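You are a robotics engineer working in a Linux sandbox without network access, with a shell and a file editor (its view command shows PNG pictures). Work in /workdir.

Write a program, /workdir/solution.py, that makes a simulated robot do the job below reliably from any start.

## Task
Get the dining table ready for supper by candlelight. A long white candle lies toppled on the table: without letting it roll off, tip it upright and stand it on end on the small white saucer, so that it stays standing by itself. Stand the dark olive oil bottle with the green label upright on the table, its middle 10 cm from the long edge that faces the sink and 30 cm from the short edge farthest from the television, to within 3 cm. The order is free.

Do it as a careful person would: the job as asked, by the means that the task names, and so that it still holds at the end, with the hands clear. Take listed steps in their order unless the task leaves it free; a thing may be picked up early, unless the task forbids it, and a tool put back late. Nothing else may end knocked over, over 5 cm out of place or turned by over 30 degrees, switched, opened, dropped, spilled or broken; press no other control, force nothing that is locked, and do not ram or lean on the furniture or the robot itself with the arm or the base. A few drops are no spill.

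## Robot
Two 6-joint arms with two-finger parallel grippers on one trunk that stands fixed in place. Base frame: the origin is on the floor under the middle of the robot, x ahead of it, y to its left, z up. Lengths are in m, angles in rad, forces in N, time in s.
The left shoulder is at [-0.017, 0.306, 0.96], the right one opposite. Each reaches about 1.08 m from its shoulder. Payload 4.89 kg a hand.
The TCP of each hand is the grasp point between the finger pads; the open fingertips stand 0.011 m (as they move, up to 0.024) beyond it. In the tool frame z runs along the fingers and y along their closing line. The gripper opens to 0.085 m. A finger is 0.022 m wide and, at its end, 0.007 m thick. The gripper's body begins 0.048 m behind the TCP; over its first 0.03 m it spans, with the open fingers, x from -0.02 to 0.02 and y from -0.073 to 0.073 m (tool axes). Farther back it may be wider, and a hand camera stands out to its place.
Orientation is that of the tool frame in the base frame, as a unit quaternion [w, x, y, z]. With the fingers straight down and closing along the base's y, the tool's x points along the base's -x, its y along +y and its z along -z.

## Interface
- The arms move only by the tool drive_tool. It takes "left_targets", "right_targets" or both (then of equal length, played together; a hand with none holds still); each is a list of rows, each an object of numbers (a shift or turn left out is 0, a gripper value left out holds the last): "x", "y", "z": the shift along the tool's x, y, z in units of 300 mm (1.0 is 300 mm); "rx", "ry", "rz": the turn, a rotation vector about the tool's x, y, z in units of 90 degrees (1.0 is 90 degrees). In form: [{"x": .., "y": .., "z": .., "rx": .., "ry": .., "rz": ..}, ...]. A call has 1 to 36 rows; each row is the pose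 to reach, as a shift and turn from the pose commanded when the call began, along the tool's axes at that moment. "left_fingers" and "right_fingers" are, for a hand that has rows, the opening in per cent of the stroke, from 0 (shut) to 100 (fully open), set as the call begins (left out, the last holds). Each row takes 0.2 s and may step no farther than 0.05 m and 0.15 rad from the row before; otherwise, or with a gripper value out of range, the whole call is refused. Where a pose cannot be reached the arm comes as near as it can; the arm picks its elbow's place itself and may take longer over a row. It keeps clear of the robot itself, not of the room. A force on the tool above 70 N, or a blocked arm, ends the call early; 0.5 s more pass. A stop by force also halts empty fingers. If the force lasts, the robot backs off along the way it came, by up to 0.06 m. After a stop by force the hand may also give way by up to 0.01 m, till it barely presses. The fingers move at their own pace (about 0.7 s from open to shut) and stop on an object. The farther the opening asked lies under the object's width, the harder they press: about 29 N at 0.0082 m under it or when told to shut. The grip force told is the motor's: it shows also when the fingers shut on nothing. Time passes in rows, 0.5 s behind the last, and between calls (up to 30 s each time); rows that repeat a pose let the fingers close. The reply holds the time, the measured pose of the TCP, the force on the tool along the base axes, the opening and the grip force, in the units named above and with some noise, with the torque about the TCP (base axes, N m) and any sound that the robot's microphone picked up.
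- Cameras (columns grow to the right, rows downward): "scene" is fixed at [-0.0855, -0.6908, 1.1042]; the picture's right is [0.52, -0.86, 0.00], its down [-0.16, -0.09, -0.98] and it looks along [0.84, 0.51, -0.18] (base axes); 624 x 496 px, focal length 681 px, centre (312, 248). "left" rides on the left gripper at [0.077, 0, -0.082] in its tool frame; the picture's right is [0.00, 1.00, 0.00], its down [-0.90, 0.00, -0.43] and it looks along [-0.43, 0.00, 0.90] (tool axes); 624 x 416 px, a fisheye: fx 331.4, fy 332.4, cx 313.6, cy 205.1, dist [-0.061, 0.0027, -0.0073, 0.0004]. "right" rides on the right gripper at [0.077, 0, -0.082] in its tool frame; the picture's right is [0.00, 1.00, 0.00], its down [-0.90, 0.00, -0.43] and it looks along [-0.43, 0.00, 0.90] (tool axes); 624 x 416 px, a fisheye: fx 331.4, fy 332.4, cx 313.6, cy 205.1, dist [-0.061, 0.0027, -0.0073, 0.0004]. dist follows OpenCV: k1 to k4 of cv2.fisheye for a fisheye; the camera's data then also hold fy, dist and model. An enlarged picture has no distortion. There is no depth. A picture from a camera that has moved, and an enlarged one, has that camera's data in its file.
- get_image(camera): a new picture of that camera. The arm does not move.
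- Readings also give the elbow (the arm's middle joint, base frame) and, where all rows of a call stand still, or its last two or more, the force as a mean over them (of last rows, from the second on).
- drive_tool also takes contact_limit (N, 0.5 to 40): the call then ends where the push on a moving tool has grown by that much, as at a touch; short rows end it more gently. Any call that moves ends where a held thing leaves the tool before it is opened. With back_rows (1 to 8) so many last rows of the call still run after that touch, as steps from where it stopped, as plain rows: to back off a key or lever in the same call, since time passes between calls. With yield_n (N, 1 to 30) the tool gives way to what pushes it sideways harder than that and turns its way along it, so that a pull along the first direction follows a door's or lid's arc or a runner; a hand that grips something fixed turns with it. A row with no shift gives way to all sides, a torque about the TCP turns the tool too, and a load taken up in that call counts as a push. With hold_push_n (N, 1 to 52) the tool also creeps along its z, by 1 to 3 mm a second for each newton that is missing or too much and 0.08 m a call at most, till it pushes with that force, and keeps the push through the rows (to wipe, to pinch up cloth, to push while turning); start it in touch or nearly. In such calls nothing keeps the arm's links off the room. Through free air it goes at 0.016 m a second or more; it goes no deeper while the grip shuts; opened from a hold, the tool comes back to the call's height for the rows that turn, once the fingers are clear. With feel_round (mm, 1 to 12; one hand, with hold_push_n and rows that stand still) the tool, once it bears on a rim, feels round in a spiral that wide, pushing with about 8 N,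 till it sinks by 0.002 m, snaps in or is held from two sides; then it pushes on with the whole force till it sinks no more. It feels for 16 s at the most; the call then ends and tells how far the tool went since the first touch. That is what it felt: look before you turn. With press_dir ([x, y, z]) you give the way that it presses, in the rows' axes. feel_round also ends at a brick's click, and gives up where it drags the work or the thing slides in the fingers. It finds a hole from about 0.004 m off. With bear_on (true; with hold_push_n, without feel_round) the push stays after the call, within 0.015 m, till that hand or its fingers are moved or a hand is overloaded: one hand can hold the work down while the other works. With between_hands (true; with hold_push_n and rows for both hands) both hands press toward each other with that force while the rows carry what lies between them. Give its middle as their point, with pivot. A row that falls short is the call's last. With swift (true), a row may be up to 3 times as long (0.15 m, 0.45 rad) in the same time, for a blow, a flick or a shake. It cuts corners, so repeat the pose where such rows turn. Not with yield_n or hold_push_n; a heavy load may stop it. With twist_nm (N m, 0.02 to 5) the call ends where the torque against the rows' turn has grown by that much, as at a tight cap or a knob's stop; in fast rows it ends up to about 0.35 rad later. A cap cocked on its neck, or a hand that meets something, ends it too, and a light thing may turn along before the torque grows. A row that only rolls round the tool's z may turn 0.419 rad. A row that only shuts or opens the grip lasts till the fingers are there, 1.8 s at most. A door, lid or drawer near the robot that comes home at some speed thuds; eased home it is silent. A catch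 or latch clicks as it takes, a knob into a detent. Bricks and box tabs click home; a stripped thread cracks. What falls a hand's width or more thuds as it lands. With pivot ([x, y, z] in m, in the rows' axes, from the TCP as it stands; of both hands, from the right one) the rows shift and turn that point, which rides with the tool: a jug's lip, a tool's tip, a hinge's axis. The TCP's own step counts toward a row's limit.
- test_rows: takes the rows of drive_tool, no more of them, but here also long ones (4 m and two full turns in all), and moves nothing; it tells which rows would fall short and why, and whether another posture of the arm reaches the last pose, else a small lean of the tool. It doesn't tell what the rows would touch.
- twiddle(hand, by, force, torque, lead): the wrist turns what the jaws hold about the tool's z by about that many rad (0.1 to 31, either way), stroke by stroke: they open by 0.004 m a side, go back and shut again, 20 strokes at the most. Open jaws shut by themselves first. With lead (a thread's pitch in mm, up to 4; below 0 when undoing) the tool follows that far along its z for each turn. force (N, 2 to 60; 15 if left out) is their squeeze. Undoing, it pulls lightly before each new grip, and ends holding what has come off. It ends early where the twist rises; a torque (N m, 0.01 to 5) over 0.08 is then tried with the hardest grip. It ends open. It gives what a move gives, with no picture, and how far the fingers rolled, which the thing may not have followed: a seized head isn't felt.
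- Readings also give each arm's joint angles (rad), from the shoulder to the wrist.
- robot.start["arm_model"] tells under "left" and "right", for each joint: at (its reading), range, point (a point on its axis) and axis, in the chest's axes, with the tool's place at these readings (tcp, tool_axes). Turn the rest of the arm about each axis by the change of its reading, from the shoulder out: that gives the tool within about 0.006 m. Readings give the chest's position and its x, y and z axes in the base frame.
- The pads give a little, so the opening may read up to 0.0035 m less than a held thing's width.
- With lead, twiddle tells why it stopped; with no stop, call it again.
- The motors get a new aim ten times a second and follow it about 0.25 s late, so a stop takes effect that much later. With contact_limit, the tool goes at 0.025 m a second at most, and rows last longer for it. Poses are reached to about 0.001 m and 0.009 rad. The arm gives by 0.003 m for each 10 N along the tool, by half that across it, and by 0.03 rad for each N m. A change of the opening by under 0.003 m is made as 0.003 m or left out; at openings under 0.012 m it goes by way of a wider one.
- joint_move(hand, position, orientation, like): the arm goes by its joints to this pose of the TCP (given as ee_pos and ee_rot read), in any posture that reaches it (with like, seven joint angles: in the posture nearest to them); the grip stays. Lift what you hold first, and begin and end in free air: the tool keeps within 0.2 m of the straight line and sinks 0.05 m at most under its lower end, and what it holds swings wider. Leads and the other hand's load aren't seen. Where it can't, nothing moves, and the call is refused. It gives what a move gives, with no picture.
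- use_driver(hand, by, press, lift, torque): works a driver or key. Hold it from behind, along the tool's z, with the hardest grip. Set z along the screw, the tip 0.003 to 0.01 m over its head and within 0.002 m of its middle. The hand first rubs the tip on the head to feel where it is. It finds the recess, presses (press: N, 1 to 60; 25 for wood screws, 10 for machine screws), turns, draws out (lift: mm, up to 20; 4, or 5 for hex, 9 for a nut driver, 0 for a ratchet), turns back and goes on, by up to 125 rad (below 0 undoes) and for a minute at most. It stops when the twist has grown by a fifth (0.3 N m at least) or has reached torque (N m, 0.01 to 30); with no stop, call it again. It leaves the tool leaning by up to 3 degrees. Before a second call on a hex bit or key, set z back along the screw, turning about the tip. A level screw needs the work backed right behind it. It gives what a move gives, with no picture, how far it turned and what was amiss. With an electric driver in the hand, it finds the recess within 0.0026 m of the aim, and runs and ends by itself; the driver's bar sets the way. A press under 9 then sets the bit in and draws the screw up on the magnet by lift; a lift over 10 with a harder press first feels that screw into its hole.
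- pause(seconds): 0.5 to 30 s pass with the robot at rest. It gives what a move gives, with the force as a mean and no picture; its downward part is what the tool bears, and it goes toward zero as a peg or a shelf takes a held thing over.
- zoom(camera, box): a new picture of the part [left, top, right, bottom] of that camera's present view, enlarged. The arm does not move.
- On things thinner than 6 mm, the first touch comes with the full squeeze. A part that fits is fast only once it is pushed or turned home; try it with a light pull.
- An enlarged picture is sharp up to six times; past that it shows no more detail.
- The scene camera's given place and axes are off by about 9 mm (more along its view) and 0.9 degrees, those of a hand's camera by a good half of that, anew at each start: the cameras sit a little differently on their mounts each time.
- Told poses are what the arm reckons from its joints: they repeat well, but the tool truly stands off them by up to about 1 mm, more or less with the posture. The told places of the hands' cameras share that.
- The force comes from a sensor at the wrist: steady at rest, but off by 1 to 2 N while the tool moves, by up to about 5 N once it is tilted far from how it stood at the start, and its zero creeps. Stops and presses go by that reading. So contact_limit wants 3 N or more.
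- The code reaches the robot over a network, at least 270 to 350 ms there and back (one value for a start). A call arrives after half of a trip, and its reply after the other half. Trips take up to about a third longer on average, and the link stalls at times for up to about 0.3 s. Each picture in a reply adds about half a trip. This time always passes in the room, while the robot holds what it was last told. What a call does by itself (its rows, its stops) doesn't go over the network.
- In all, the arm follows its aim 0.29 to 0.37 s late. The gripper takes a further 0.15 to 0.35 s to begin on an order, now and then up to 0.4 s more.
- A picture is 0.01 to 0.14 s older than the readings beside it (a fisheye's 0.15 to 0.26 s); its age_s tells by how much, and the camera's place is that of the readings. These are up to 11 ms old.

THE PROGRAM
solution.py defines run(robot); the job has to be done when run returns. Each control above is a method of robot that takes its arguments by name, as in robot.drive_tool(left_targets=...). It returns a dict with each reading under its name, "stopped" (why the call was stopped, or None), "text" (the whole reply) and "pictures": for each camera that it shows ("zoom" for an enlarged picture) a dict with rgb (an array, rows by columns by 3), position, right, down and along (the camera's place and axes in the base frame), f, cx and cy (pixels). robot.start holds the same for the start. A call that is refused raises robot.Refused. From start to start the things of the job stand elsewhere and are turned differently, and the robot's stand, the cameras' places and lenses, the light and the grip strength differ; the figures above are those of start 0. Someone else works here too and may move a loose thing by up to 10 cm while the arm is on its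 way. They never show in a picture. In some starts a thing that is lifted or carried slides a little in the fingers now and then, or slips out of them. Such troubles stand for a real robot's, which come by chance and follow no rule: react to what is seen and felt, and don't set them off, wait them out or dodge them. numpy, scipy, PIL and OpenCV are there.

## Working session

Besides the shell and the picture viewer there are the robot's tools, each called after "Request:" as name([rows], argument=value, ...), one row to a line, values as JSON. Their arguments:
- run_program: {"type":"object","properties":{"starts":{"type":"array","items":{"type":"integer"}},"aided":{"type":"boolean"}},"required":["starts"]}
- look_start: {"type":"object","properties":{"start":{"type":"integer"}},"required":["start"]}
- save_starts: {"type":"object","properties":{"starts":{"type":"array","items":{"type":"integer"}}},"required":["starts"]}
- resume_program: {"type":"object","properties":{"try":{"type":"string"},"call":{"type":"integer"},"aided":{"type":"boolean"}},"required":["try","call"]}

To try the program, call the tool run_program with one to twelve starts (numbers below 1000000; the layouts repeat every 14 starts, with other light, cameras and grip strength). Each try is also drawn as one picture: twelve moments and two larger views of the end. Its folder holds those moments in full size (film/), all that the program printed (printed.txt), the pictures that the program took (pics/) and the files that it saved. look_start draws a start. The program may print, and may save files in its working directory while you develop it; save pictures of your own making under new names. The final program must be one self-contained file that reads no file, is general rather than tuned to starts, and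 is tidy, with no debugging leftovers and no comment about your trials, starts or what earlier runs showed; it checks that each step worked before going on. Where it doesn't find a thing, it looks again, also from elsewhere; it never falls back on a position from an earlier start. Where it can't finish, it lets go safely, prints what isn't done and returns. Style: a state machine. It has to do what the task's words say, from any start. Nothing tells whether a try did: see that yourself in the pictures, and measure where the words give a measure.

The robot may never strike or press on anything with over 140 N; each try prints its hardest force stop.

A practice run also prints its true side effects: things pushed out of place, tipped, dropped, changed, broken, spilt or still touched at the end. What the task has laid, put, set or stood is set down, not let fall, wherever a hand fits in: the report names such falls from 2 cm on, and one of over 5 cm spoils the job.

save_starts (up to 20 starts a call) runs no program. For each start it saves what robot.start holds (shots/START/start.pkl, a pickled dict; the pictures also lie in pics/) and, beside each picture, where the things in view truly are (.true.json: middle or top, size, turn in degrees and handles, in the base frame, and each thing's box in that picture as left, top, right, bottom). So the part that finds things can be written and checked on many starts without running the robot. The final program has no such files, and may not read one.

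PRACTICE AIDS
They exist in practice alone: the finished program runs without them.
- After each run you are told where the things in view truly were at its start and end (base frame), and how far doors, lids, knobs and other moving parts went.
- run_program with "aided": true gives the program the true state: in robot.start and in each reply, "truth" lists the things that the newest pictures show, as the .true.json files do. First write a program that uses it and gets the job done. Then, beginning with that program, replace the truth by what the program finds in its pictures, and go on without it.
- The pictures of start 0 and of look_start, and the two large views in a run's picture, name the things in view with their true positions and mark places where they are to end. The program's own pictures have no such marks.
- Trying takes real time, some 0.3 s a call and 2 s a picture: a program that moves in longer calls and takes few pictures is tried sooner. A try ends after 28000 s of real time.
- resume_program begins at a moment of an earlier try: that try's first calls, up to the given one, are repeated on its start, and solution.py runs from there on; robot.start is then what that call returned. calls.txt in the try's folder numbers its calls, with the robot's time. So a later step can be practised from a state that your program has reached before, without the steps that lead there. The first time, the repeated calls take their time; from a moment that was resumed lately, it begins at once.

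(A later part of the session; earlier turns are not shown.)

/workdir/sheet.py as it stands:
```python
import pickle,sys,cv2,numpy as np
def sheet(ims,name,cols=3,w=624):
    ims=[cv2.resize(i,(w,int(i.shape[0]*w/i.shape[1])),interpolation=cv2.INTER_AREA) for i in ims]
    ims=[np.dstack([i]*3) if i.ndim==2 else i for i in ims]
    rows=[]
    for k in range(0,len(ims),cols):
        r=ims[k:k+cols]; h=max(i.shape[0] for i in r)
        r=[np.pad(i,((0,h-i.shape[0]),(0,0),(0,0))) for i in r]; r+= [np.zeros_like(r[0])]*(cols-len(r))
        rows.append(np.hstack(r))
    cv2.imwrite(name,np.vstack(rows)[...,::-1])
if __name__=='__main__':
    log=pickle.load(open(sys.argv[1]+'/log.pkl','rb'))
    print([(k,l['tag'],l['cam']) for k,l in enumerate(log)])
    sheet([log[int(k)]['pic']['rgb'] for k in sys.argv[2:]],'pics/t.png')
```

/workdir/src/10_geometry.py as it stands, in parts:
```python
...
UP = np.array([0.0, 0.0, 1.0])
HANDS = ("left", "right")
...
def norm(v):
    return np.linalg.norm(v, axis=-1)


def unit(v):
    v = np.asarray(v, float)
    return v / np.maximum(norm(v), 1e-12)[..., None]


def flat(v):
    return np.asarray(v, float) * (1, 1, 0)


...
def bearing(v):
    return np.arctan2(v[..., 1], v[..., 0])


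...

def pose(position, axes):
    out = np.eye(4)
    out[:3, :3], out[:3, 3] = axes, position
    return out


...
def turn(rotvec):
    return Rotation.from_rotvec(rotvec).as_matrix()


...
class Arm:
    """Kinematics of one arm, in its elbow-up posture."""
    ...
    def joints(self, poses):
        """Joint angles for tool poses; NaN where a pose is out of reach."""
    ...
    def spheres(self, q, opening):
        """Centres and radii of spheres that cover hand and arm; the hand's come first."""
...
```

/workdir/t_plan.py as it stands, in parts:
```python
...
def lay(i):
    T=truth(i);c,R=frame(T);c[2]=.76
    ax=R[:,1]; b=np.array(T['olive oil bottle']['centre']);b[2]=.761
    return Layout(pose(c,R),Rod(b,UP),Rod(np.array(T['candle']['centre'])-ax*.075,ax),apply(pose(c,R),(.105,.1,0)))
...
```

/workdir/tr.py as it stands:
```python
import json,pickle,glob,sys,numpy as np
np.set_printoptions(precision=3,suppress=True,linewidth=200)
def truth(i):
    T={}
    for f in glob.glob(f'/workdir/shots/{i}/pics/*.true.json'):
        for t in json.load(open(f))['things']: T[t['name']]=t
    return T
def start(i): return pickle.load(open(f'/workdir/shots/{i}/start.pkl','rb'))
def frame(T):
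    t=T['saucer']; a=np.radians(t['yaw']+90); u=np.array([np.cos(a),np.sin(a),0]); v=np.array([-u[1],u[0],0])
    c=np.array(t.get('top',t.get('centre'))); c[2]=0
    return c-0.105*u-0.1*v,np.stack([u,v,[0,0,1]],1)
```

View /workdir/pics/wicks.png

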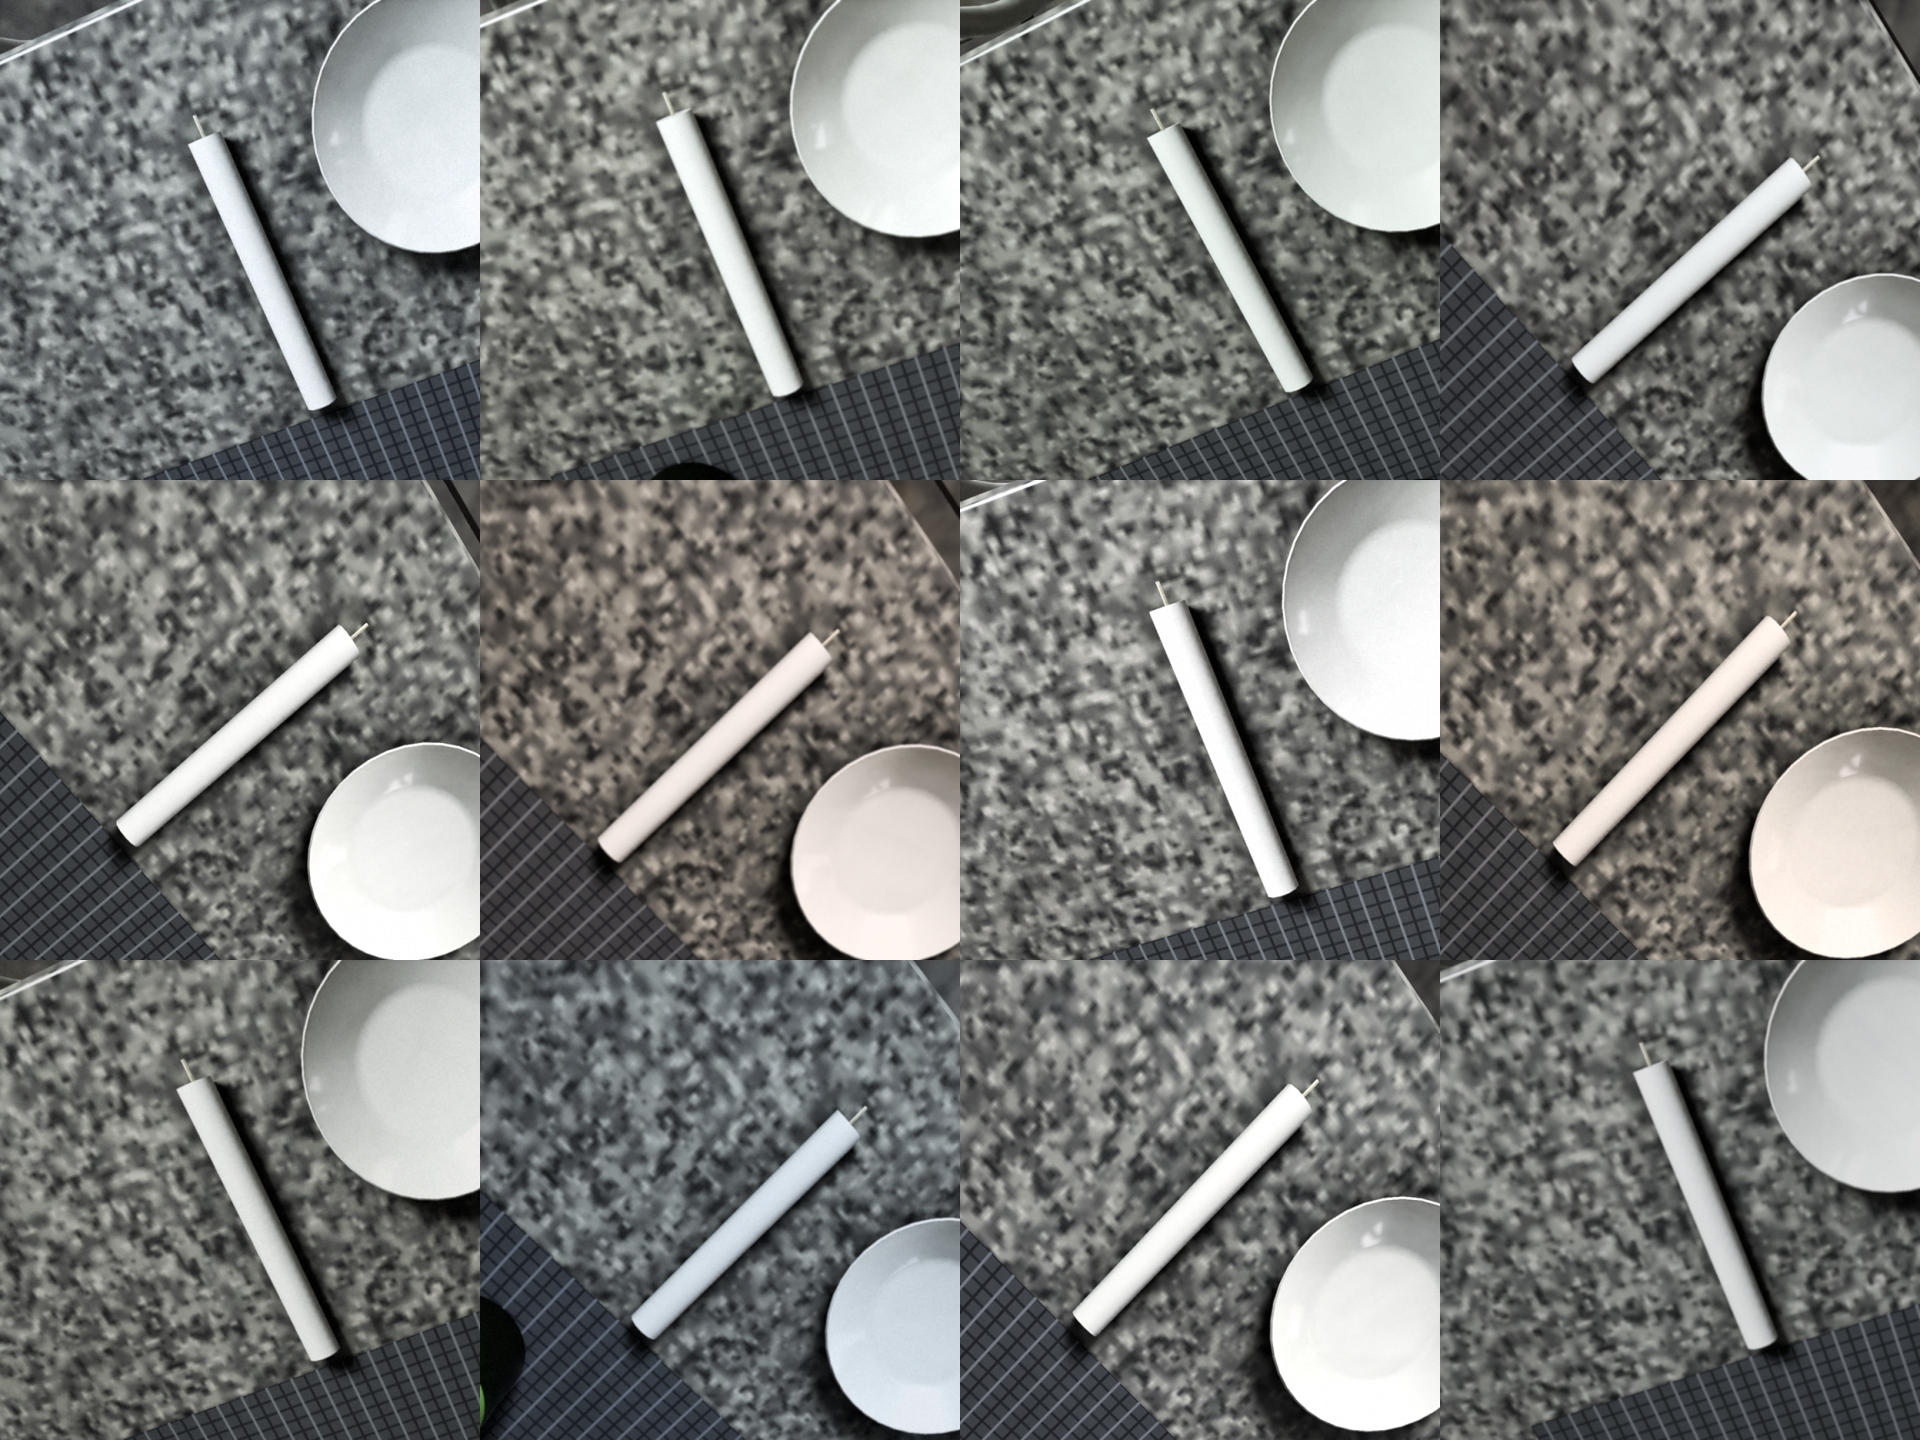

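View /workdir/pics/t.png

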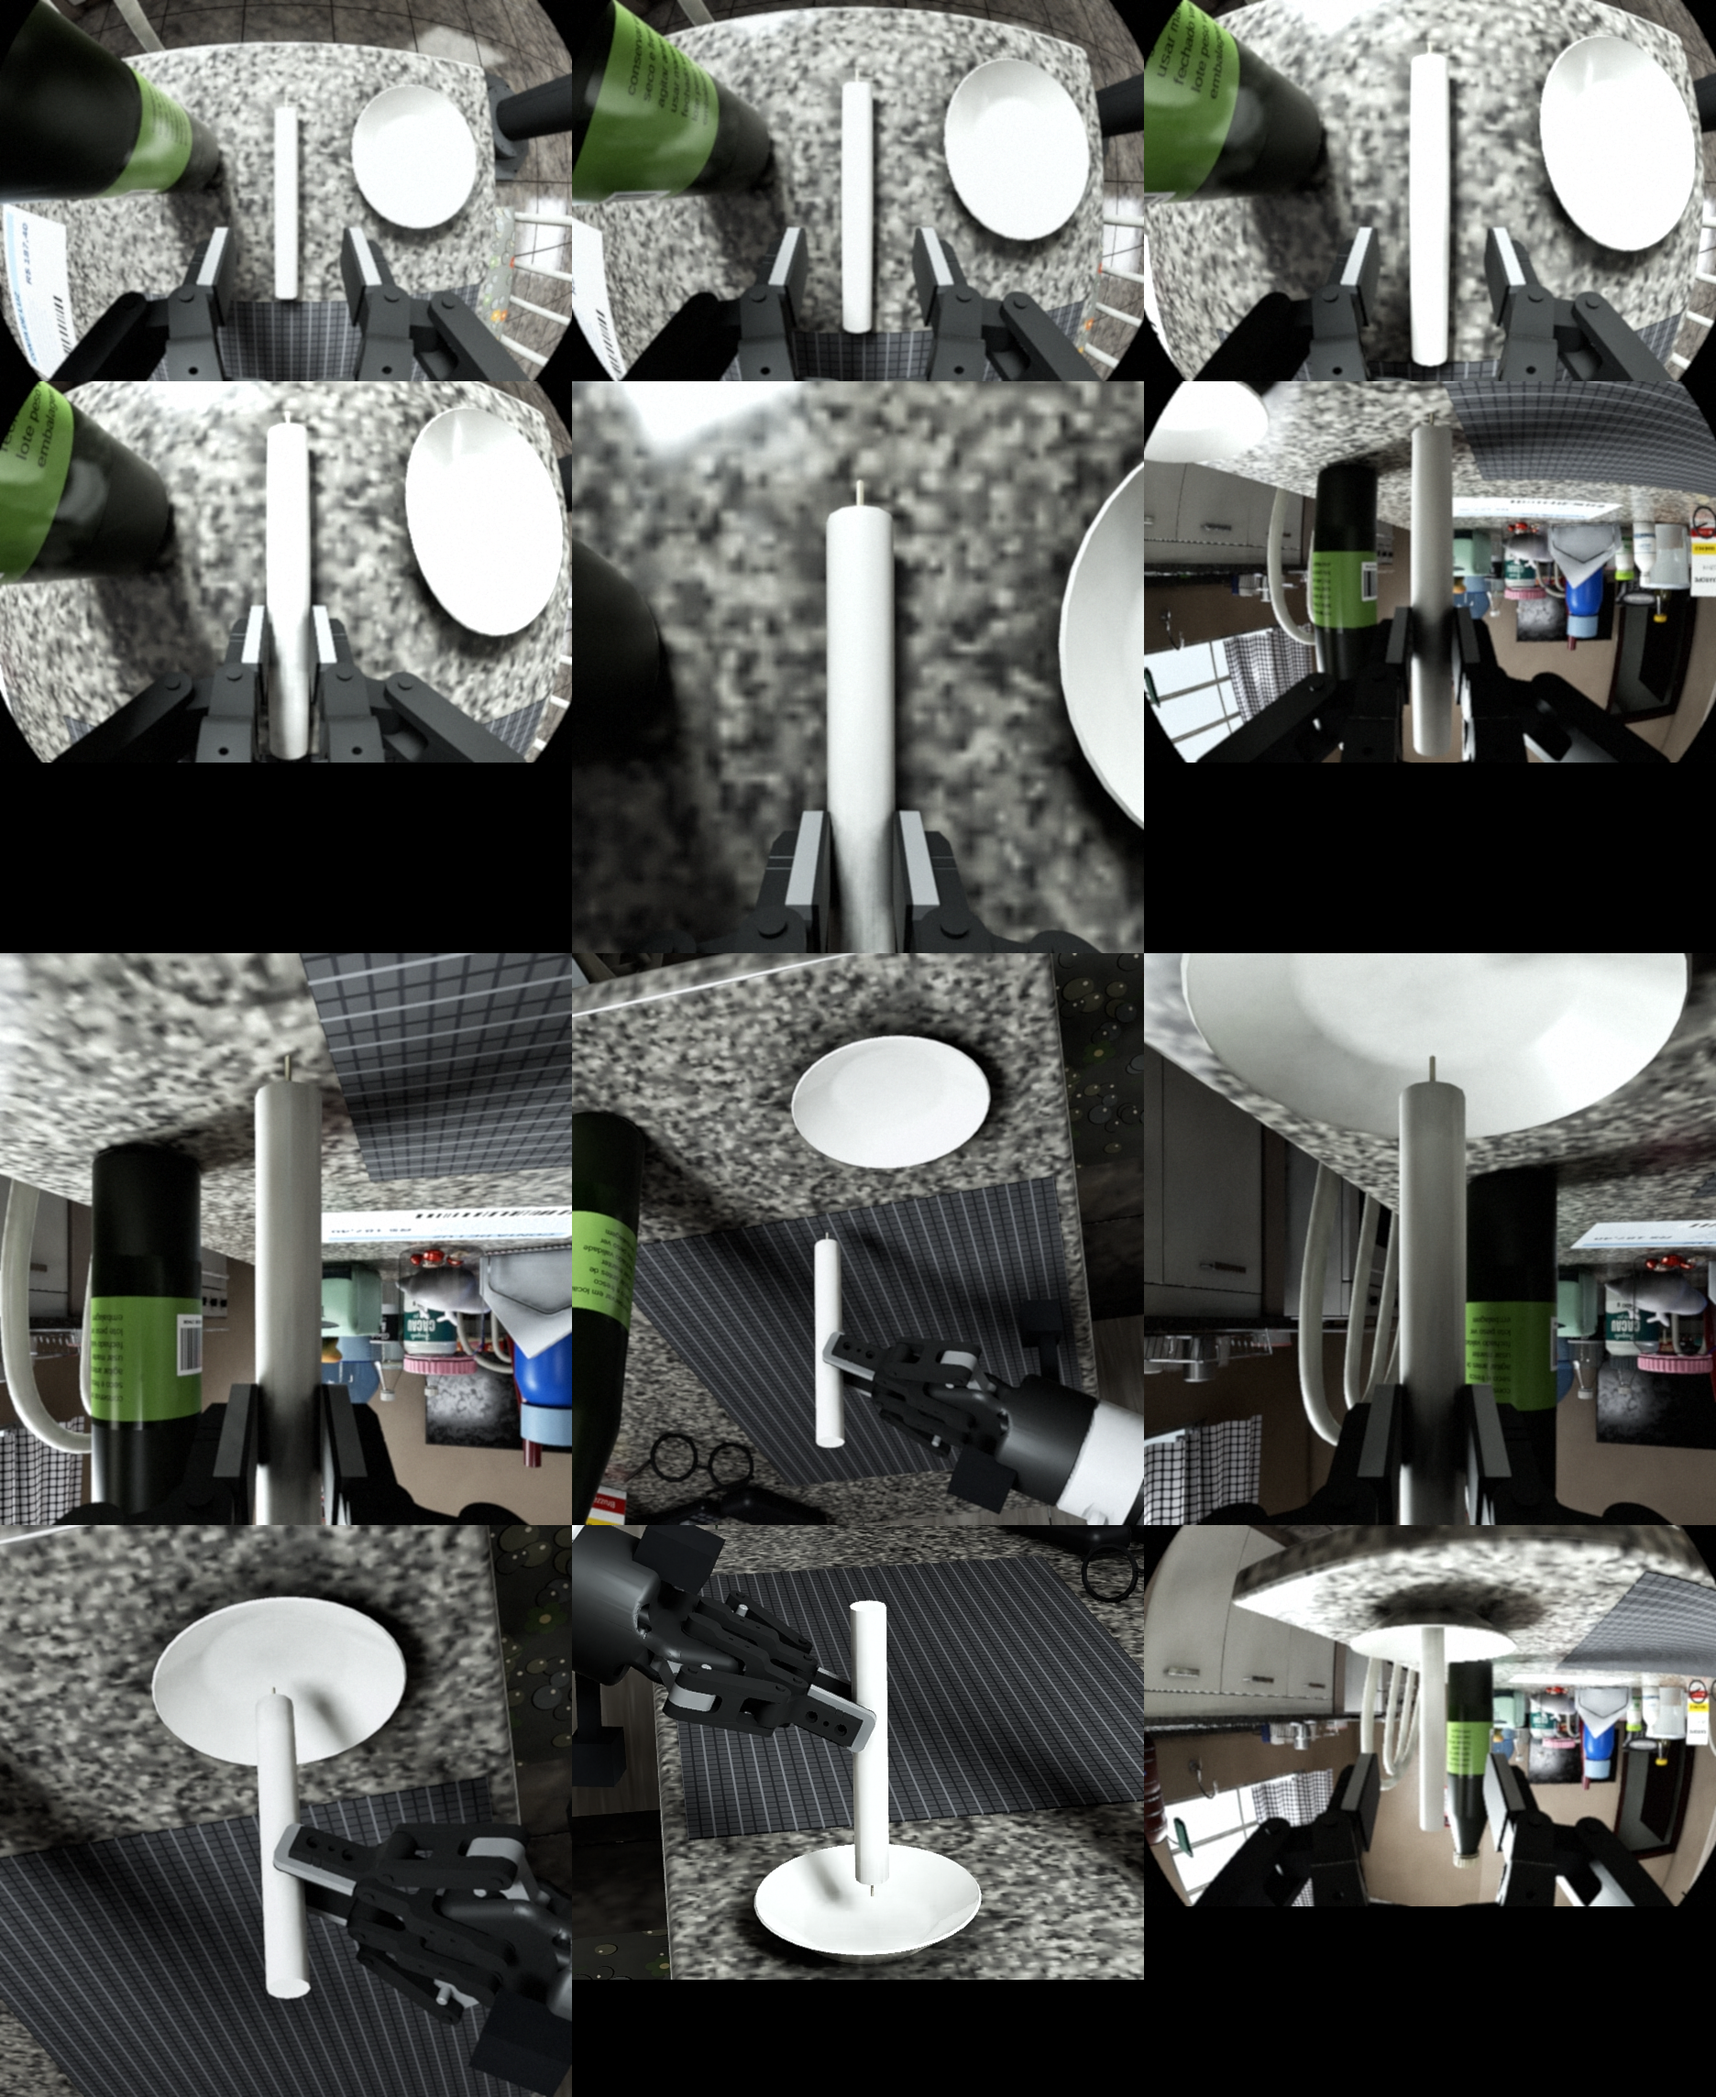

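```bash
cd /workdir && sed -i 's/ax=R\[:,1\];/ax=-R[:,1];/' t_plan.py && python t_plan.py
```

```text
0 right B 1.00 (array([15., 15.]), 28) C -1.00 None | C first 1.00 (array([-135.,  -25.]), 33) B 0.84 (array([55., 25.]), 28) 0.6s
1 left B 0.91 (array([29., 29.]), 28) C -1.00 None | C first 0.49 (array([-90.,  -6.]), 25) B 0.71 (array([ 19., -31.]), 28) 0.6s
2 right B 1.00 (array([18., 18.]), 28) C -1.00 None | C first 1.00 (array([-135.,  -18.]), 33) B 0.78 (array([58., 28.]), 28) 0.4s
3 left B 1.00 (array([24., 24.]), 28) C -1.00 None | C first 1.00 (array([-90., -17.]), 25) B 1.00 (array([ 24., -36.]), 28) 0.3s
4 left B 0.69 (array([47., 27.]), 28) C -1.00 None | C first 0.76 (array([-90.,  -6.]), 25) B 0.67 (array([ 47., -23.]), 28) 0.4s
5 left B 1.00 (array([3., 3.]), 28) C -1.00 None | C first 0.94 (array([-90., -27.]), 25) B 1.00 (array([ -7., -37.]), 28) 0.4s
6 right B 1.00 (array([16., 16.]), 28) C -1.00 None | C first 1.00 (array([-135.,   -0.]), 25) B 0.84 (array([56., 36.]), 28) 0.4s
7 right B 1.00 (array([14., 14.]), 28) C -1.00 None | C first 1.00 (array([-135.,  -18.]), 33) B 0.77 (array([54., 34.]), 28) 0.4s
8 left B 1.00 (array([25., 25.]), 28) C -1.00 None | C first 1.00 (array([-90., -17.]), 25) B 1.00 (array([ 25., -35.]), 28) 0.3s
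9 right B 1.00 (array([10., 10.]), 28) C -1.00 None | C first 1.00 (array([-135.,  -18.]), 33) B 0.93 (array([40., 30.]), 28) 0.4s
10 left B 0.92 (array([27., 27.]), 28) C -1.00 None | C first 0.81 (array([-90.,  -6.]), 33) B 0.66 (array([  7., -23.]), 28) 0.5s
11 left B 1.00 (array([38., 28.]), 28) C -1.00 None | C first 0.89 (array([-90., -17.]), 25) B 1.00 (array([ 38., -32.]), 28) 0.4s
12 left B 0.56 (array([46., 26.]), 28) C -1.00 None | C first 0.76 (array([-90.,  -6.]), 25) B 0.56 (array([ 46., -24.]), 28) 0.5s
13 left B 1.00 (array([-1., -1.]), 28) C -1.00 None | C first 0.86 (array([-90., -30.]), 25) B 1.00 (array([-21., -31.]), 28) 0.4s
```

```bash
cd /workdir && cat > src/30_vision.py <<'EOF'


# ------------------------------------------------------------------ pictures

class View:
    """A picture, its camera's pose, and what stands in front of the things in it."""

    def __init__(self, hand, picture, mount):
        self.hand, self.size = hand, picture["rgb"].shape[1::-1]
        self.told = pose(picture["position"], np.column_stack([picture[key] for key in ("right", "down", "along")]))
        self.focal = np.array([picture["f"], picture.get("fy", picture["f"])])
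        self.centre = np.array([picture["cx"], picture["cy"]]) - 0.5
        self.angles = np.linspace(0, 1.5, 600)
        self.radii = np.tan(self.angles)
        self.widest = 1.3
        if picture.get("model") == "fisheye":
            self.radii = self.angles * np.polyval([*picture["dist"][::-1], 1], self.angles ** 2)
            self.widest = 0.95
        rgb = picture["rgb"].astype(np.float32) + 4
        rgb /= np.percentile(rgb[::4, ::4], 90, axis=(0, 1)).astype(np.float32)
        self.grey = rgb.mean(-1)
        self.green = (rgb[..., 1] - np.maximum(rgb[..., 0], 0.5 * (rgb[..., 0] + rgb[..., 2]))) / (rgb[..., 1] + 0.1)
        self.rgb = rgb
        self.cover = np.full((self.size[1] // 4 + 1, self.size[0] // 4 + 1), np.inf)
        self.remount(mount)

    def remount(self, mount):
        """Correct the told pose by a shift and a turn along the camera's own axes."""
        self.frame = self.told @ pose(mount[:3], turn(mount[3:]))
        self.eye = self.frame[:3, 3]

    def project(self, points):
        local = (points - self.eye) @ self.frame[:3, :3]
        aside = np.maximum(norm(local[..., :2]), 1e-9)
        angle = np.arctan2(aside, local[..., 2])
        radius = np.where(angle < self.widest, np.interp(angle, self.angles, self.radii), 100.0)
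        return self.centre + self.focal * local[..., :2] * (radius / aside)[..., None]

    def rays(self, pixels):
        offset = (pixels - self.centre) / self.focal
        angle = np.interp(norm(offset), self.radii, self.angles)[..., None]
        return np.concatenate([unit(offset) * np.sin(angle), np.cos(angle)], -1) @ self.frame[:3, :3].T

    def on_level(self, pixels, height):
        rays = self.rays(pixels)
        return self.eye + rays * (height - self.eye[2]) / rays[..., 2:]

    def hide_behind(self, centres, radii):
        rows, columns = np.indices(self.cover.shape)
        rays = self.rays(4.0 * np.stack([columns, rows], -1))
        for offset, radius in zip(centres - self.eye, radii):
            if norm(offset) > radius + 0.01:
                behind = rays @ offset > np.sqrt(offset @ offset - radius ** 2)
                self.cover[behind] = np.minimum(self.cover[behind], norm(offset))

    def sample(self, image, points):
        """The image's values at points in space; NaN where they are hidden or out of the picture."""
        pixels = self.project(points)
        inside = np.all((pixels >= 1) & (pixels <= np.array(self.size) - 2), -1)
        pixels[~inside] = 0
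        cells = np.rint(pixels / 4).astype(int)
        seen = inside & (self.cover[cells[..., 1], cells[..., 0]] > norm(points - self.eye))
        return np.where(seen, map_coordinates(image, [pixels[..., 1], pixels[..., 0]], order=1), np.nan)


def level_grid(centre, half, step):
    """Points on a level square; rows go along y and columns along x."""
    ticks = np.arange(-half, half + step / 2, step)
    x, y = np.meshgrid(ticks, ticks)
    return centre + np.stack([x, y, np.zeros_like(x)], -1)


def smooth(image, sigma):
    """Gaussian blur that leaves out NaNs."""
    known = np.isfinite(image)
    total, weight = (cv2.GaussianBlur(part.astype(np.float32), (0, 0), sigma) for part in (np.nan_to_num(image), known))
    return np.where(known, total / np.maximum(weight, 1e-6), np.nan)


def speckle(view, grid):
    """The fine pattern of the table's top as the view shows it on the grid, at even contrast."""
    image = view.sample(view.grey, grid)
    detail = smooth(image, 1.0) - smooth(image, 3.5)
    return (detail / np.sqrt(smooth(detail ** 2, 6) + 1e-4)).astype(np.float32)


def matches(first, second, patch=40, search=22):
    """Places (column, row) where patches of one pattern lie in the other."""
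    filled, pairs = np.nan_to_num(second), []
    for row, column in itertools.product(range(search, len(first) - patch - search, 24), repeat=2):
        piece = first[row:row + patch, column:column + patch]
        if np.isnan(piece).any():
            continue
        area = filled[row - search:row + patch + search, column - search:column + patch + search]
        fit = cv2.matchTemplate(area, piece, cv2.TM_CCORR) / patch ** 2
        _, peak, _, (x, y) = cv2.minMaxLoc(fit)
        rival = cv2.circle(fit.copy(), (x, y), 4, 0, -1).max()
        if peak > max(0.35, 1.5 * rival) and 0 < x < 2 * search and 0 < y < 2 * search:
            fine = [0.5 * (a - b) / (a + b - 2 * peak) for a, b in (fit[y, [x - 1, x + 1]], fit[[y - 1, y + 1], x])]
            here = np.array([column, row]) + (patch - 1) / 2
            pairs.append((here, here + (x - search, y - search) + fine))
    return np.reshape(pairs, (-1, 2, 2))


def calibrate(views, centre, mounts):
    """Find how the hands' cameras sit on their mounts, and the table's height, from the granite's pattern."""
    step = 0.0015
    grid = level_grid(centre, 0.40, step)
    patterns = [speckle(view, grid) for view in views]
    ties = []
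    for a, b in itertools.combinations(range(len(views)), 2):
        points = grid[0, 0] + step * np.pad(matches(patterns[a], patterns[b]), ((0, 0), (0, 0), (0, 1)))
        ties.append([(views[k], views[k].project(points[:, side])) for side, k in enumerate((a, b))])

    def gaps(values):
        for view in views:
            view.remount(values[1:].reshape(2, 6)[HANDS.index(view.hand)])
        return np.concatenate([np.subtract(*[view.on_level(pixels, values[0]) for view, pixels in tie])[:, :2]
                               for tie in ties])

    usual = np.concatenate([[centre[2]], np.zeros(12)])
    spread = np.concatenate([[0.02], np.tile(np.repeat([0.004, 0.007], 3), 2)])
    values = np.concatenate([[centre[2]], *[mounts[hand] for hand in HANDS]])
    for tolerance in (0.004, 0.0006):
        values = least_squares(lambda v: np.concatenate([gaps(v).ravel() / tolerance, 0.5 * (v - usual) / spread]),
                               values, loss="cauchy", x_scale=spread).x
    misses = norm(gaps(values))
    mounts.update(zip(HANDS, values[1:].reshape(2, 6)))
    return values[0], misses
EOF
cat > tv.py <<'EOF'
import pickle,glob,sys,time,numpy as np
np.set_printoptions(precision=4,suppress=True,linewidth=220)
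from sheet import sheet
import tr
for f in ('10_geometry','20_motion','30_vision','50_plans'): exec(open(f'/workdir/src/{f}.py').read())
ARMS={h:Arm(h,tr.start(0)) for h in HANDS}
RUNS=sorted(glob.glob('runs/007_*')+glob.glob('runs/005_*'))
def load(d): return pickle.load(open(d+'/log.pkl','rb'))
def tool(l,h):
    w,x,y,z=l['readings'][h+'_ee_rot']; return pose(l['readings'][h+'_ee_pos'],Rotation.from_quat([x,y,z,w]).as_matrix())
def mk(l,mounts):
    v=View(l['cam'],l['pic'],mounts[l['cam']])
    for h in HANDS:
        a=ARMS[h]; v.hide_behind(*a.spheres(a.joints(tool(l,h)),l['readings'][h+'_width']))
    return v
def true_table(T):
    t=T.get('dining table_top'); s=T['saucer_top']; R=turn(UP*np.radians(s['yaw']+90))
    return pose(np.array(s['top'])*(1,1,0)+UP*.76-R@(.105,.1,0),R)
def u8(a,lo=0,hi=1): return np.clip(np.nan_to_num((a-lo)/(hi-lo))*255,0,255).astype('u1')[::-1]
EOF
cat > t_cal.py <<'EOF'
from tv import *
out={}
for d in RUNS:
    log=load(d); M={h:np.zeros(6) for h in HANDS}
    ls=[l for l in log if l['tag'] in('overview','watch','survey') and l['cam']!='scene']
    t=time.time(); views=[mk(l,M) for l in ls]; T=ls[-1]['truth']
    c=flat(.65*np.array(T['saucer_top']['top'])+.35*np.array(T['olive oil bottle']['centre']))+UP*.76
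    top,miss=calibrate(views,c,M); h=ls[-1]['cam']; w=HANDS[h=='left']
    print(d[5:],len(views),'top %.4f'%top,len(miss),'med %.2f'%(1000*np.median(miss)),'in %.2f'%np.mean(miss<.0015),(1000*M[h]).round(1),(1000*M[w]).round(1),'%.1fs'%(time.time()-t))
    out[d]=(top,M,c)
pickle.dump(out,open('cal.pkl','wb'))
EOF
python t_cal.py
```

```text
005_start0 7 top 0.7600 1173 med 0.50 in 0.95 [ 2.8  2.   5.   3.1 -4.1 -7.3] [ 1.   0.8 -0.9  3.   2.3 14.2] 1.5s
005_start1 7 top 0.7593 1399 med 0.47 in 0.95 [-1.  -1.6  0.7 -1.1  4.9 10.7] [ 9.2 -3.6  7.5 -4.  -4.4  4.2] 1.2s
005_start10 7 top 0.7591 1438 med 0.35 in 0.96 [ 8.7 -3.8 -9.8 -5.9 -1.1 -5.9] [-2.  -1.  -5.3  4.1 -0.2  1.1] 1.4s
005_start11 7 top 0.7564 1319 med 0.57 in 0.95 [ 2.3 -7.6 -0.1  0.8 -4.  -6.9] [ 6.5 -4.3  4.  -3.8 -1.2 -0.1] 1.2s
005_start12 7 top 0.7593 1562 med 0.44 in 0.95 [ 2.1 -2.1 -6.  -2.9  3.2 -0.6] [ 0.5  0.6 -6.9  0.1  4.1 -3.2] 1.3s
005_start3 7 top 0.7584 1407 med 0.51 in 0.96 [ -2.5   1.3  -2.5 -11.8   0.4  -3.5] [ 1.1  0.6 -1.   6.9  1.2  7.3] 1.3s
005_start4 7 top 0.7565 1489 med 0.40 in 0.95 [ 5.8 -1.9  9.1 -7.   1.3  2.4] [ 0.1 -4.8  7.8  5.5 -3.4  7.7] 1.3s
005_start5 7 top 0.7595 1459 med 0.44 in 0.96 [ 0.6 -1.7 -9.7 -2.7  7.9 18.7] [  9.2  -1.3 -13.1  -1.6  -2.1   3.5] 1.3s
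005_start6 7 top 0.7575 1388 med 0.55 in 0.94 [-1.1 -1.1 -8.6  0.2  2.5 -2.4] [ 3.3  2.2 -0.3 -2.1 13.  -7.7] 1.3s
005_start7 7 top 0.7609 1395 med 0.49 in 0.94 [-4.5 -1.7  0.6  5.1  4.1  5.1] [ 6.5  2.1 -6.8  7.2  4.6 16.4] 1.3s
005_start8 7 top 0.7605 1520 med 0.41 in 0.96 [-0.3  1.3 -5.1 -2.2 -4.3  3.2] [  6.5   0.4  -5.5   1.9 -10.6   6.2] 1.3s
005_start9 7 top 0.7601 1200 med 0.58 in 0.95 [-4.5 -0.1 -4.7 -1.1 -5.1 -0.8] [-0.3  0.3 -4.6 -6.4 -3.7  1.8] 1.3s
007_start12 7 top 0.7593 1574 med 0.42 in 0.96 [ 1.5 -2.4 -6.  -3.   4.1 -0.5] [ 0.4  0.6 -6.8  0.   4.2 -3.3] 1.3s
007_start13 7 top 0.7595 1270 med 0.50 in 0.94 [-1.3  1.1 -1.8  4.6  3.9  0.6] [ 2.4 -4.2  0.2 -2.1 -9.8  9.7] 1.3s
007_start15 7 top 0.7599 1269 med 0.41 in 0.95 [ -3.   -0.8 -10.1  -4.   -0.7   4.9] [  0.2   0.3  -9.2 -11.3  -3.3   8.7] 1.3s
007_start16 7 top 0.7586 1257 med 0.58 in 0.91 [-3.9 -1.6  8.4  6.8 -3.4  6.8] [ 2.2 -0.3 -6.  -0.4  3.3  0.8] 1.4s
007_start20 7 top 0.7600 1259 med 0.44 in 0.96 [ 1.2  4.9  6.6 -2.4  5.   2.7] [ 5.1  1.7 -7.2 -2.1 -4.3 -8.1] 1.3s
007_start21 7 top 0.7584 1393 med 0.46 in 0.95 [ 2.8 -0.9  7.   2.6  1.2  7.7] [-3.1  5.7 -7.   5.8  0.8  4.3] 1.3s
007_start25 7 top 0.7565 1476 med 0.48 in 0.95 [-0.3 -7.3 21.6  1.9 -0.1 -0.2] [ 1.3 -2.6  1.7 -9.7 10.  -2.1] 1.3s
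007_start28 7 top 0.7603 1315 med 0.54 in 0.91 [-4.1 -6.4  2.2 -7.3  5.9  6.5] [-4.1  2.2 -2.8 -2.6 -7.7  0.2] 1.4s
007_start4 7 top 0.7567 1489 med 0.42 in 0.95 [ 5.8 -2.2  9.  -7.5  1.1  2.1] [ 0.1 -4.7  7.6  5.5 -3.3  7.9] 1.4s
007_start9 7 top 0.7599 1215 med 0.51 in 0.95 [-4.6 -0.1 -3.9 -0.8 -5.  -1.4] [-0.5  0.5 -4.2 -5.8 -3.5  1.8] 1.2s
```

```bash
cd /workdir && cat > t1.py <<'EOF'
from tv import *
cal=pickle.load(open('cal.pkl','rb'))
for d in RUNS[:8]:
    log=load(d); top,M,c=cal[d]
    k=[i for i,l in enumerate(log) if l['tag']=='wick'][0]
    a,b=mk(log[k-1],M),mk(log[k],M)
    T=log[k]['truth']; g=level_grid(flat(T['candle']['centre'])+UP*top,.12,.0015)
    m=matches(speckle(a,g),speckle(b,g),search=6)
    P=g[0,0]+.0015*np.pad(m,((0,0),(0,0),(0,1)))
    print(d,len(m),np.median(a.project(P[:,1])-a.project(P[:,0]),0),{k:v for k,v in log[k]['pic'].items() if k in('f','fy','cx','cy','age_s')})
print({k:v for k,v in log[k-1]['pic'].items() if k!='rgb'})
EOF
python t1.py
```

```text
runs/005_start0 16 [0.234 0.233] {'f': 982.2, 'cx': 202.1, 'cy': 770.1, 'age_s': 0.234}
runs/005_start1 22 [0.239 0.3  ] {'f': 1113.8, 'cx': 579.6, 'cy': 509.9, 'age_s': 0.256}
runs/005_start10 22 [0.251 0.398] {'f': 1138.3, 'cx': 512.5, 'cy': 502.0, 'age_s': 0.249}
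runs/005_start11 23 [0.17  0.081] {'f': 1063.7, 'cx': 580.1, 'cy': 588.4, 'age_s': 0.208}
runs/005_start12 24 [0.136 0.135] {'f': 1040.0, 'cx': 530.7, 'cy': 617.3, 'age_s': 0.195}
runs/005_start3 22 [0.22  0.144] {'f': 1106.8, 'cx': 517.0, 'cy': 560.1, 'age_s': 0.17}
runs/005_start4 24 [0.251 0.237] {'f': 1047.0, 'cx': 615.4, 'cy': 598.1, 'age_s': 0.195}
runs/005_start5 22 [0.196 0.192] {'f': 1143.0, 'cx': 489.0, 'cy': 513.8, 'age_s': 0.197}
{'position': array([0.716, 0.213, 1.199]), 'right': array([-0.96 ,  0.282, -0.002]), 'down': array([0.254, 0.866, 0.431]), 'along': array([ 0.123,  0.413, -0.902]), 'f': 331.4, 'cx': 313.6, 'cy': 205.1, 'fy': 332.4, 'dist': array([-0.061,  0.003, -0.007,  0.   ]), 'model': 'fisheye', 'age_s': 0.19}
```

```bash
cd /workdir && cat >> src/30_vision.py <<'EOF'


def mean_seen(values, axis=0):
    """Mean of the values that are not NaN, or 0 if there are none."""
    return np.nansum(values, axis) / np.maximum(np.isfinite(values).sum(axis), 1)


def find_table(views, centre):
    """The frame of the table's corner by the robot, or None: the views agree on the top and not beside it."""
    step = 0.002
    grid = level_grid(centre, 0.50, step)
    patterns = [speckle(view, grid) for view in views]
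    agreement = np.array([smooth(a * b, 3) for a, b in itertools.combinations(patterns, 2)])
    vote = (mean_seen(np.clip(agreement, 0, 0.6) - 0.25) * (norm(grid - centre) < 0.50)).astype(np.float32)
    middle, best = (len(grid) - 1) / 2, (0, None)
    for angle in bearing(centre) + np.radians(np.arange(-135, 46, 1.0)):
        warp = cv2.getRotationMatrix2D((middle, middle), np.degrees(angle), 1)
        turned = cv2.warpAffine(vote, warp, vote.shape)
        sums = turned[::-1, ::-1].cumsum(0).cumsum(1)[::-1, ::-1]
        _, total, _, corner = cv2.minMaxLoc(np.ascontiguousarray(sums))
        if total > best[0]:
            axes = turn(UP * angle)
            best = (total, pose(centre + axes[:, :2] @ (np.array(corner) - middle) * step, axes))
    return best[1], vote
EOF
cat > t1.py <<'EOF'
from tv import *
cal=pickle.load(open('cal.pkl','rb')); ims=[]
for d in RUNS:
    log=load(d); top,M,c=cal[d]
    ls=[l for l in log if l['tag'] in('overview','watch','survey') and l['cam']!='scene']
    views=[mk(l,M) for l in ls]; t=time.time()
    F,vote=find_table(views,flat(c)+UP*top); T=true_table(ls[-1]['truth']); E=np.linalg.inv(T)@F
    print(d[5:],(1000*E[:3,3]).round(1),np.degrees(bearing(E[:3,0])).round(2),'%.1fs'%(time.time()-t), ls[-1]['truth'].get('dining table_top'))
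    ims.append(u8(vote,-.25,.35))
sheet(ims[:12],'pics/t.png',4,400)
EOF
python t1.py | cut -c1-250
```

```text
005_start0 [-11.  -15.9  -0. ] -0.21 1.0s {'name': 'dining table', 'top': [1.28, -0.516, 0.76], 'size': [0.88, 1.3], 'yaw': -135.0}
005_start1 [ -7.8 -16.6  -0.7] 0.72 1.1s {'name': 'dining table', 'top': [1.27, 0.54, 0.76], 'size': [0.88, 1.3], 'yaw': -90.0}
005_start10 [-12.2  -9.   -0.9] -0.58 1.0s {'name': 'dining table', 'top': [1.27, 0.54, 0.76], 'size': [0.88, 1.3], 'yaw': -90.0}
005_start11 [-10.5 -17.4  -3.6] 0.33 1.0s {'name': 'dining table', 'top': [1.27, 0.59, 0.76], 'size': [0.88, 1.3], 'yaw': -90.0}
005_start12 [ -9.8 -12.8  -0.7] 0.05 1.0s {'name': 'dining table', 'top': [1.27, 0.54, 0.76], 'size': [0.88, 1.3], 'yaw': -90.0}
005_start3 [-12.8  -8.1  -1.6] -0.3 1.1s {'name': 'dining table', 'top': [1.27, 0.59, 0.76], 'size': [0.88, 1.3], 'yaw': -90.0}
005_start4 [-10.3 -14.   -3.5] 0.04 1.1s {'name': 'dining table', 'top': [1.27, 0.54, 0.76], 'size': [0.88, 1.3], 'yaw': -90.0}
005_start5 [-12.8  -8.   -0.5] -0.58 1.0s {'name': 'dining table', 'top': [1.27, 0.64, 0.76], 'size': [0.88, 1.3], 'yaw': -90.0}
005_start6 [ -8.4 -20.1  -2.5] 0.55 1.0s {'name': 'dining table', 'top': [1.315, -0.41, 0.76], 'size': [0.88, 1.3], 'yaw': -135.0}
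005_start7 [-10.2 -11.4   0.9] -0.12 1.0s {'name': 'dining table', 'top': [1.28, -0.445, 0.76], 'size': [0.88, 1.3], 'yaw': -135.0}
005_start8 [ -8.5 -13.6   0.5] 0.09 1.0s {'name': 'dining table', 'top': [1.27, 0.59, 0.76], 'size': [0.88, 1.3], 'yaw': -90.0}
005_start9 [ -4.9 -21.7   0.1] 0.83 1.1s {'name': 'dining table', 'top': [1.28, -0.445, 0.76], 'size': [0.88, 1.3], 'yaw': -135.0}
007_start12 [ -9.8 -12.8  -0.7] 0.05 1.1s {'name': 'dining table', 'top': [1.27, 0.54, 0.76], 'size': [0.88, 1.3], 'yaw': -90.0}
007_start13 [-12.1 -10.4  -0.5] -0.43 1.1s {'name': 'dining table', 'top': [1.32, 0.59, 0.76], 'size': [0.88, 1.3], 'yaw': -90.0}
007_start15 [ -9.2 -12.1  -0.1] -0.28 1.1s {'name': 'dining table', 'top': [1.27, 0.54, 0.76], 'size': [0.88, 1.3], 'yaw': -90.0}
007_start16 [-12.4 -15.5  -1.4] -0.33 1.0s {'name': 'dining table', 'top': [1.28, -0.445, 0.76], 'size': [0.88, 1.3], 'yaw': -135.0}
007_start20 [ -8.4 -18.1   0. ] 0.55 1.1s {'name': 'dining table', 'top': [1.315, -0.41, 0.76], 'size': [0.88, 1.3], 'yaw': -135.0}
007_start21 [-12.2 -13.4  -1.6] -0.12 1.1s {'name': 'dining table', 'top': [1.28, -0.445, 0.76], 'size': [0.88, 1.3], 'yaw': -135.0}
007_start25 [-10.5 -13.4  -3.5] 0.33 1.1s {'name': 'dining table', 'top': [1.27, 0.59, 0.76], 'size': [0.88, 1.3], 'yaw': -90.0}
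007_start28 [-11.  -13.9   0.3] -0.21 1.0s {'name': 'dining table', 'top': [1.28, -0.516, 0.76], 'size': [0.88, 1.3], 'yaw': -135.0}
007_start4 [-10.3 -14.   -3.3] 0.04 1.0s {'name': 'dining table', 'top': [1.27, 0.54, 0.76], 'size': [0.88, 1.3], 'yaw': -90.0}
007_start9 [ -4.9 -21.7  -0.1] 0.83 1.0s {'name': 'dining table', 'top': [1.28, -0.445, 0.76], 'size': [0.88, 1.3], 'yaw': -135.0}
```

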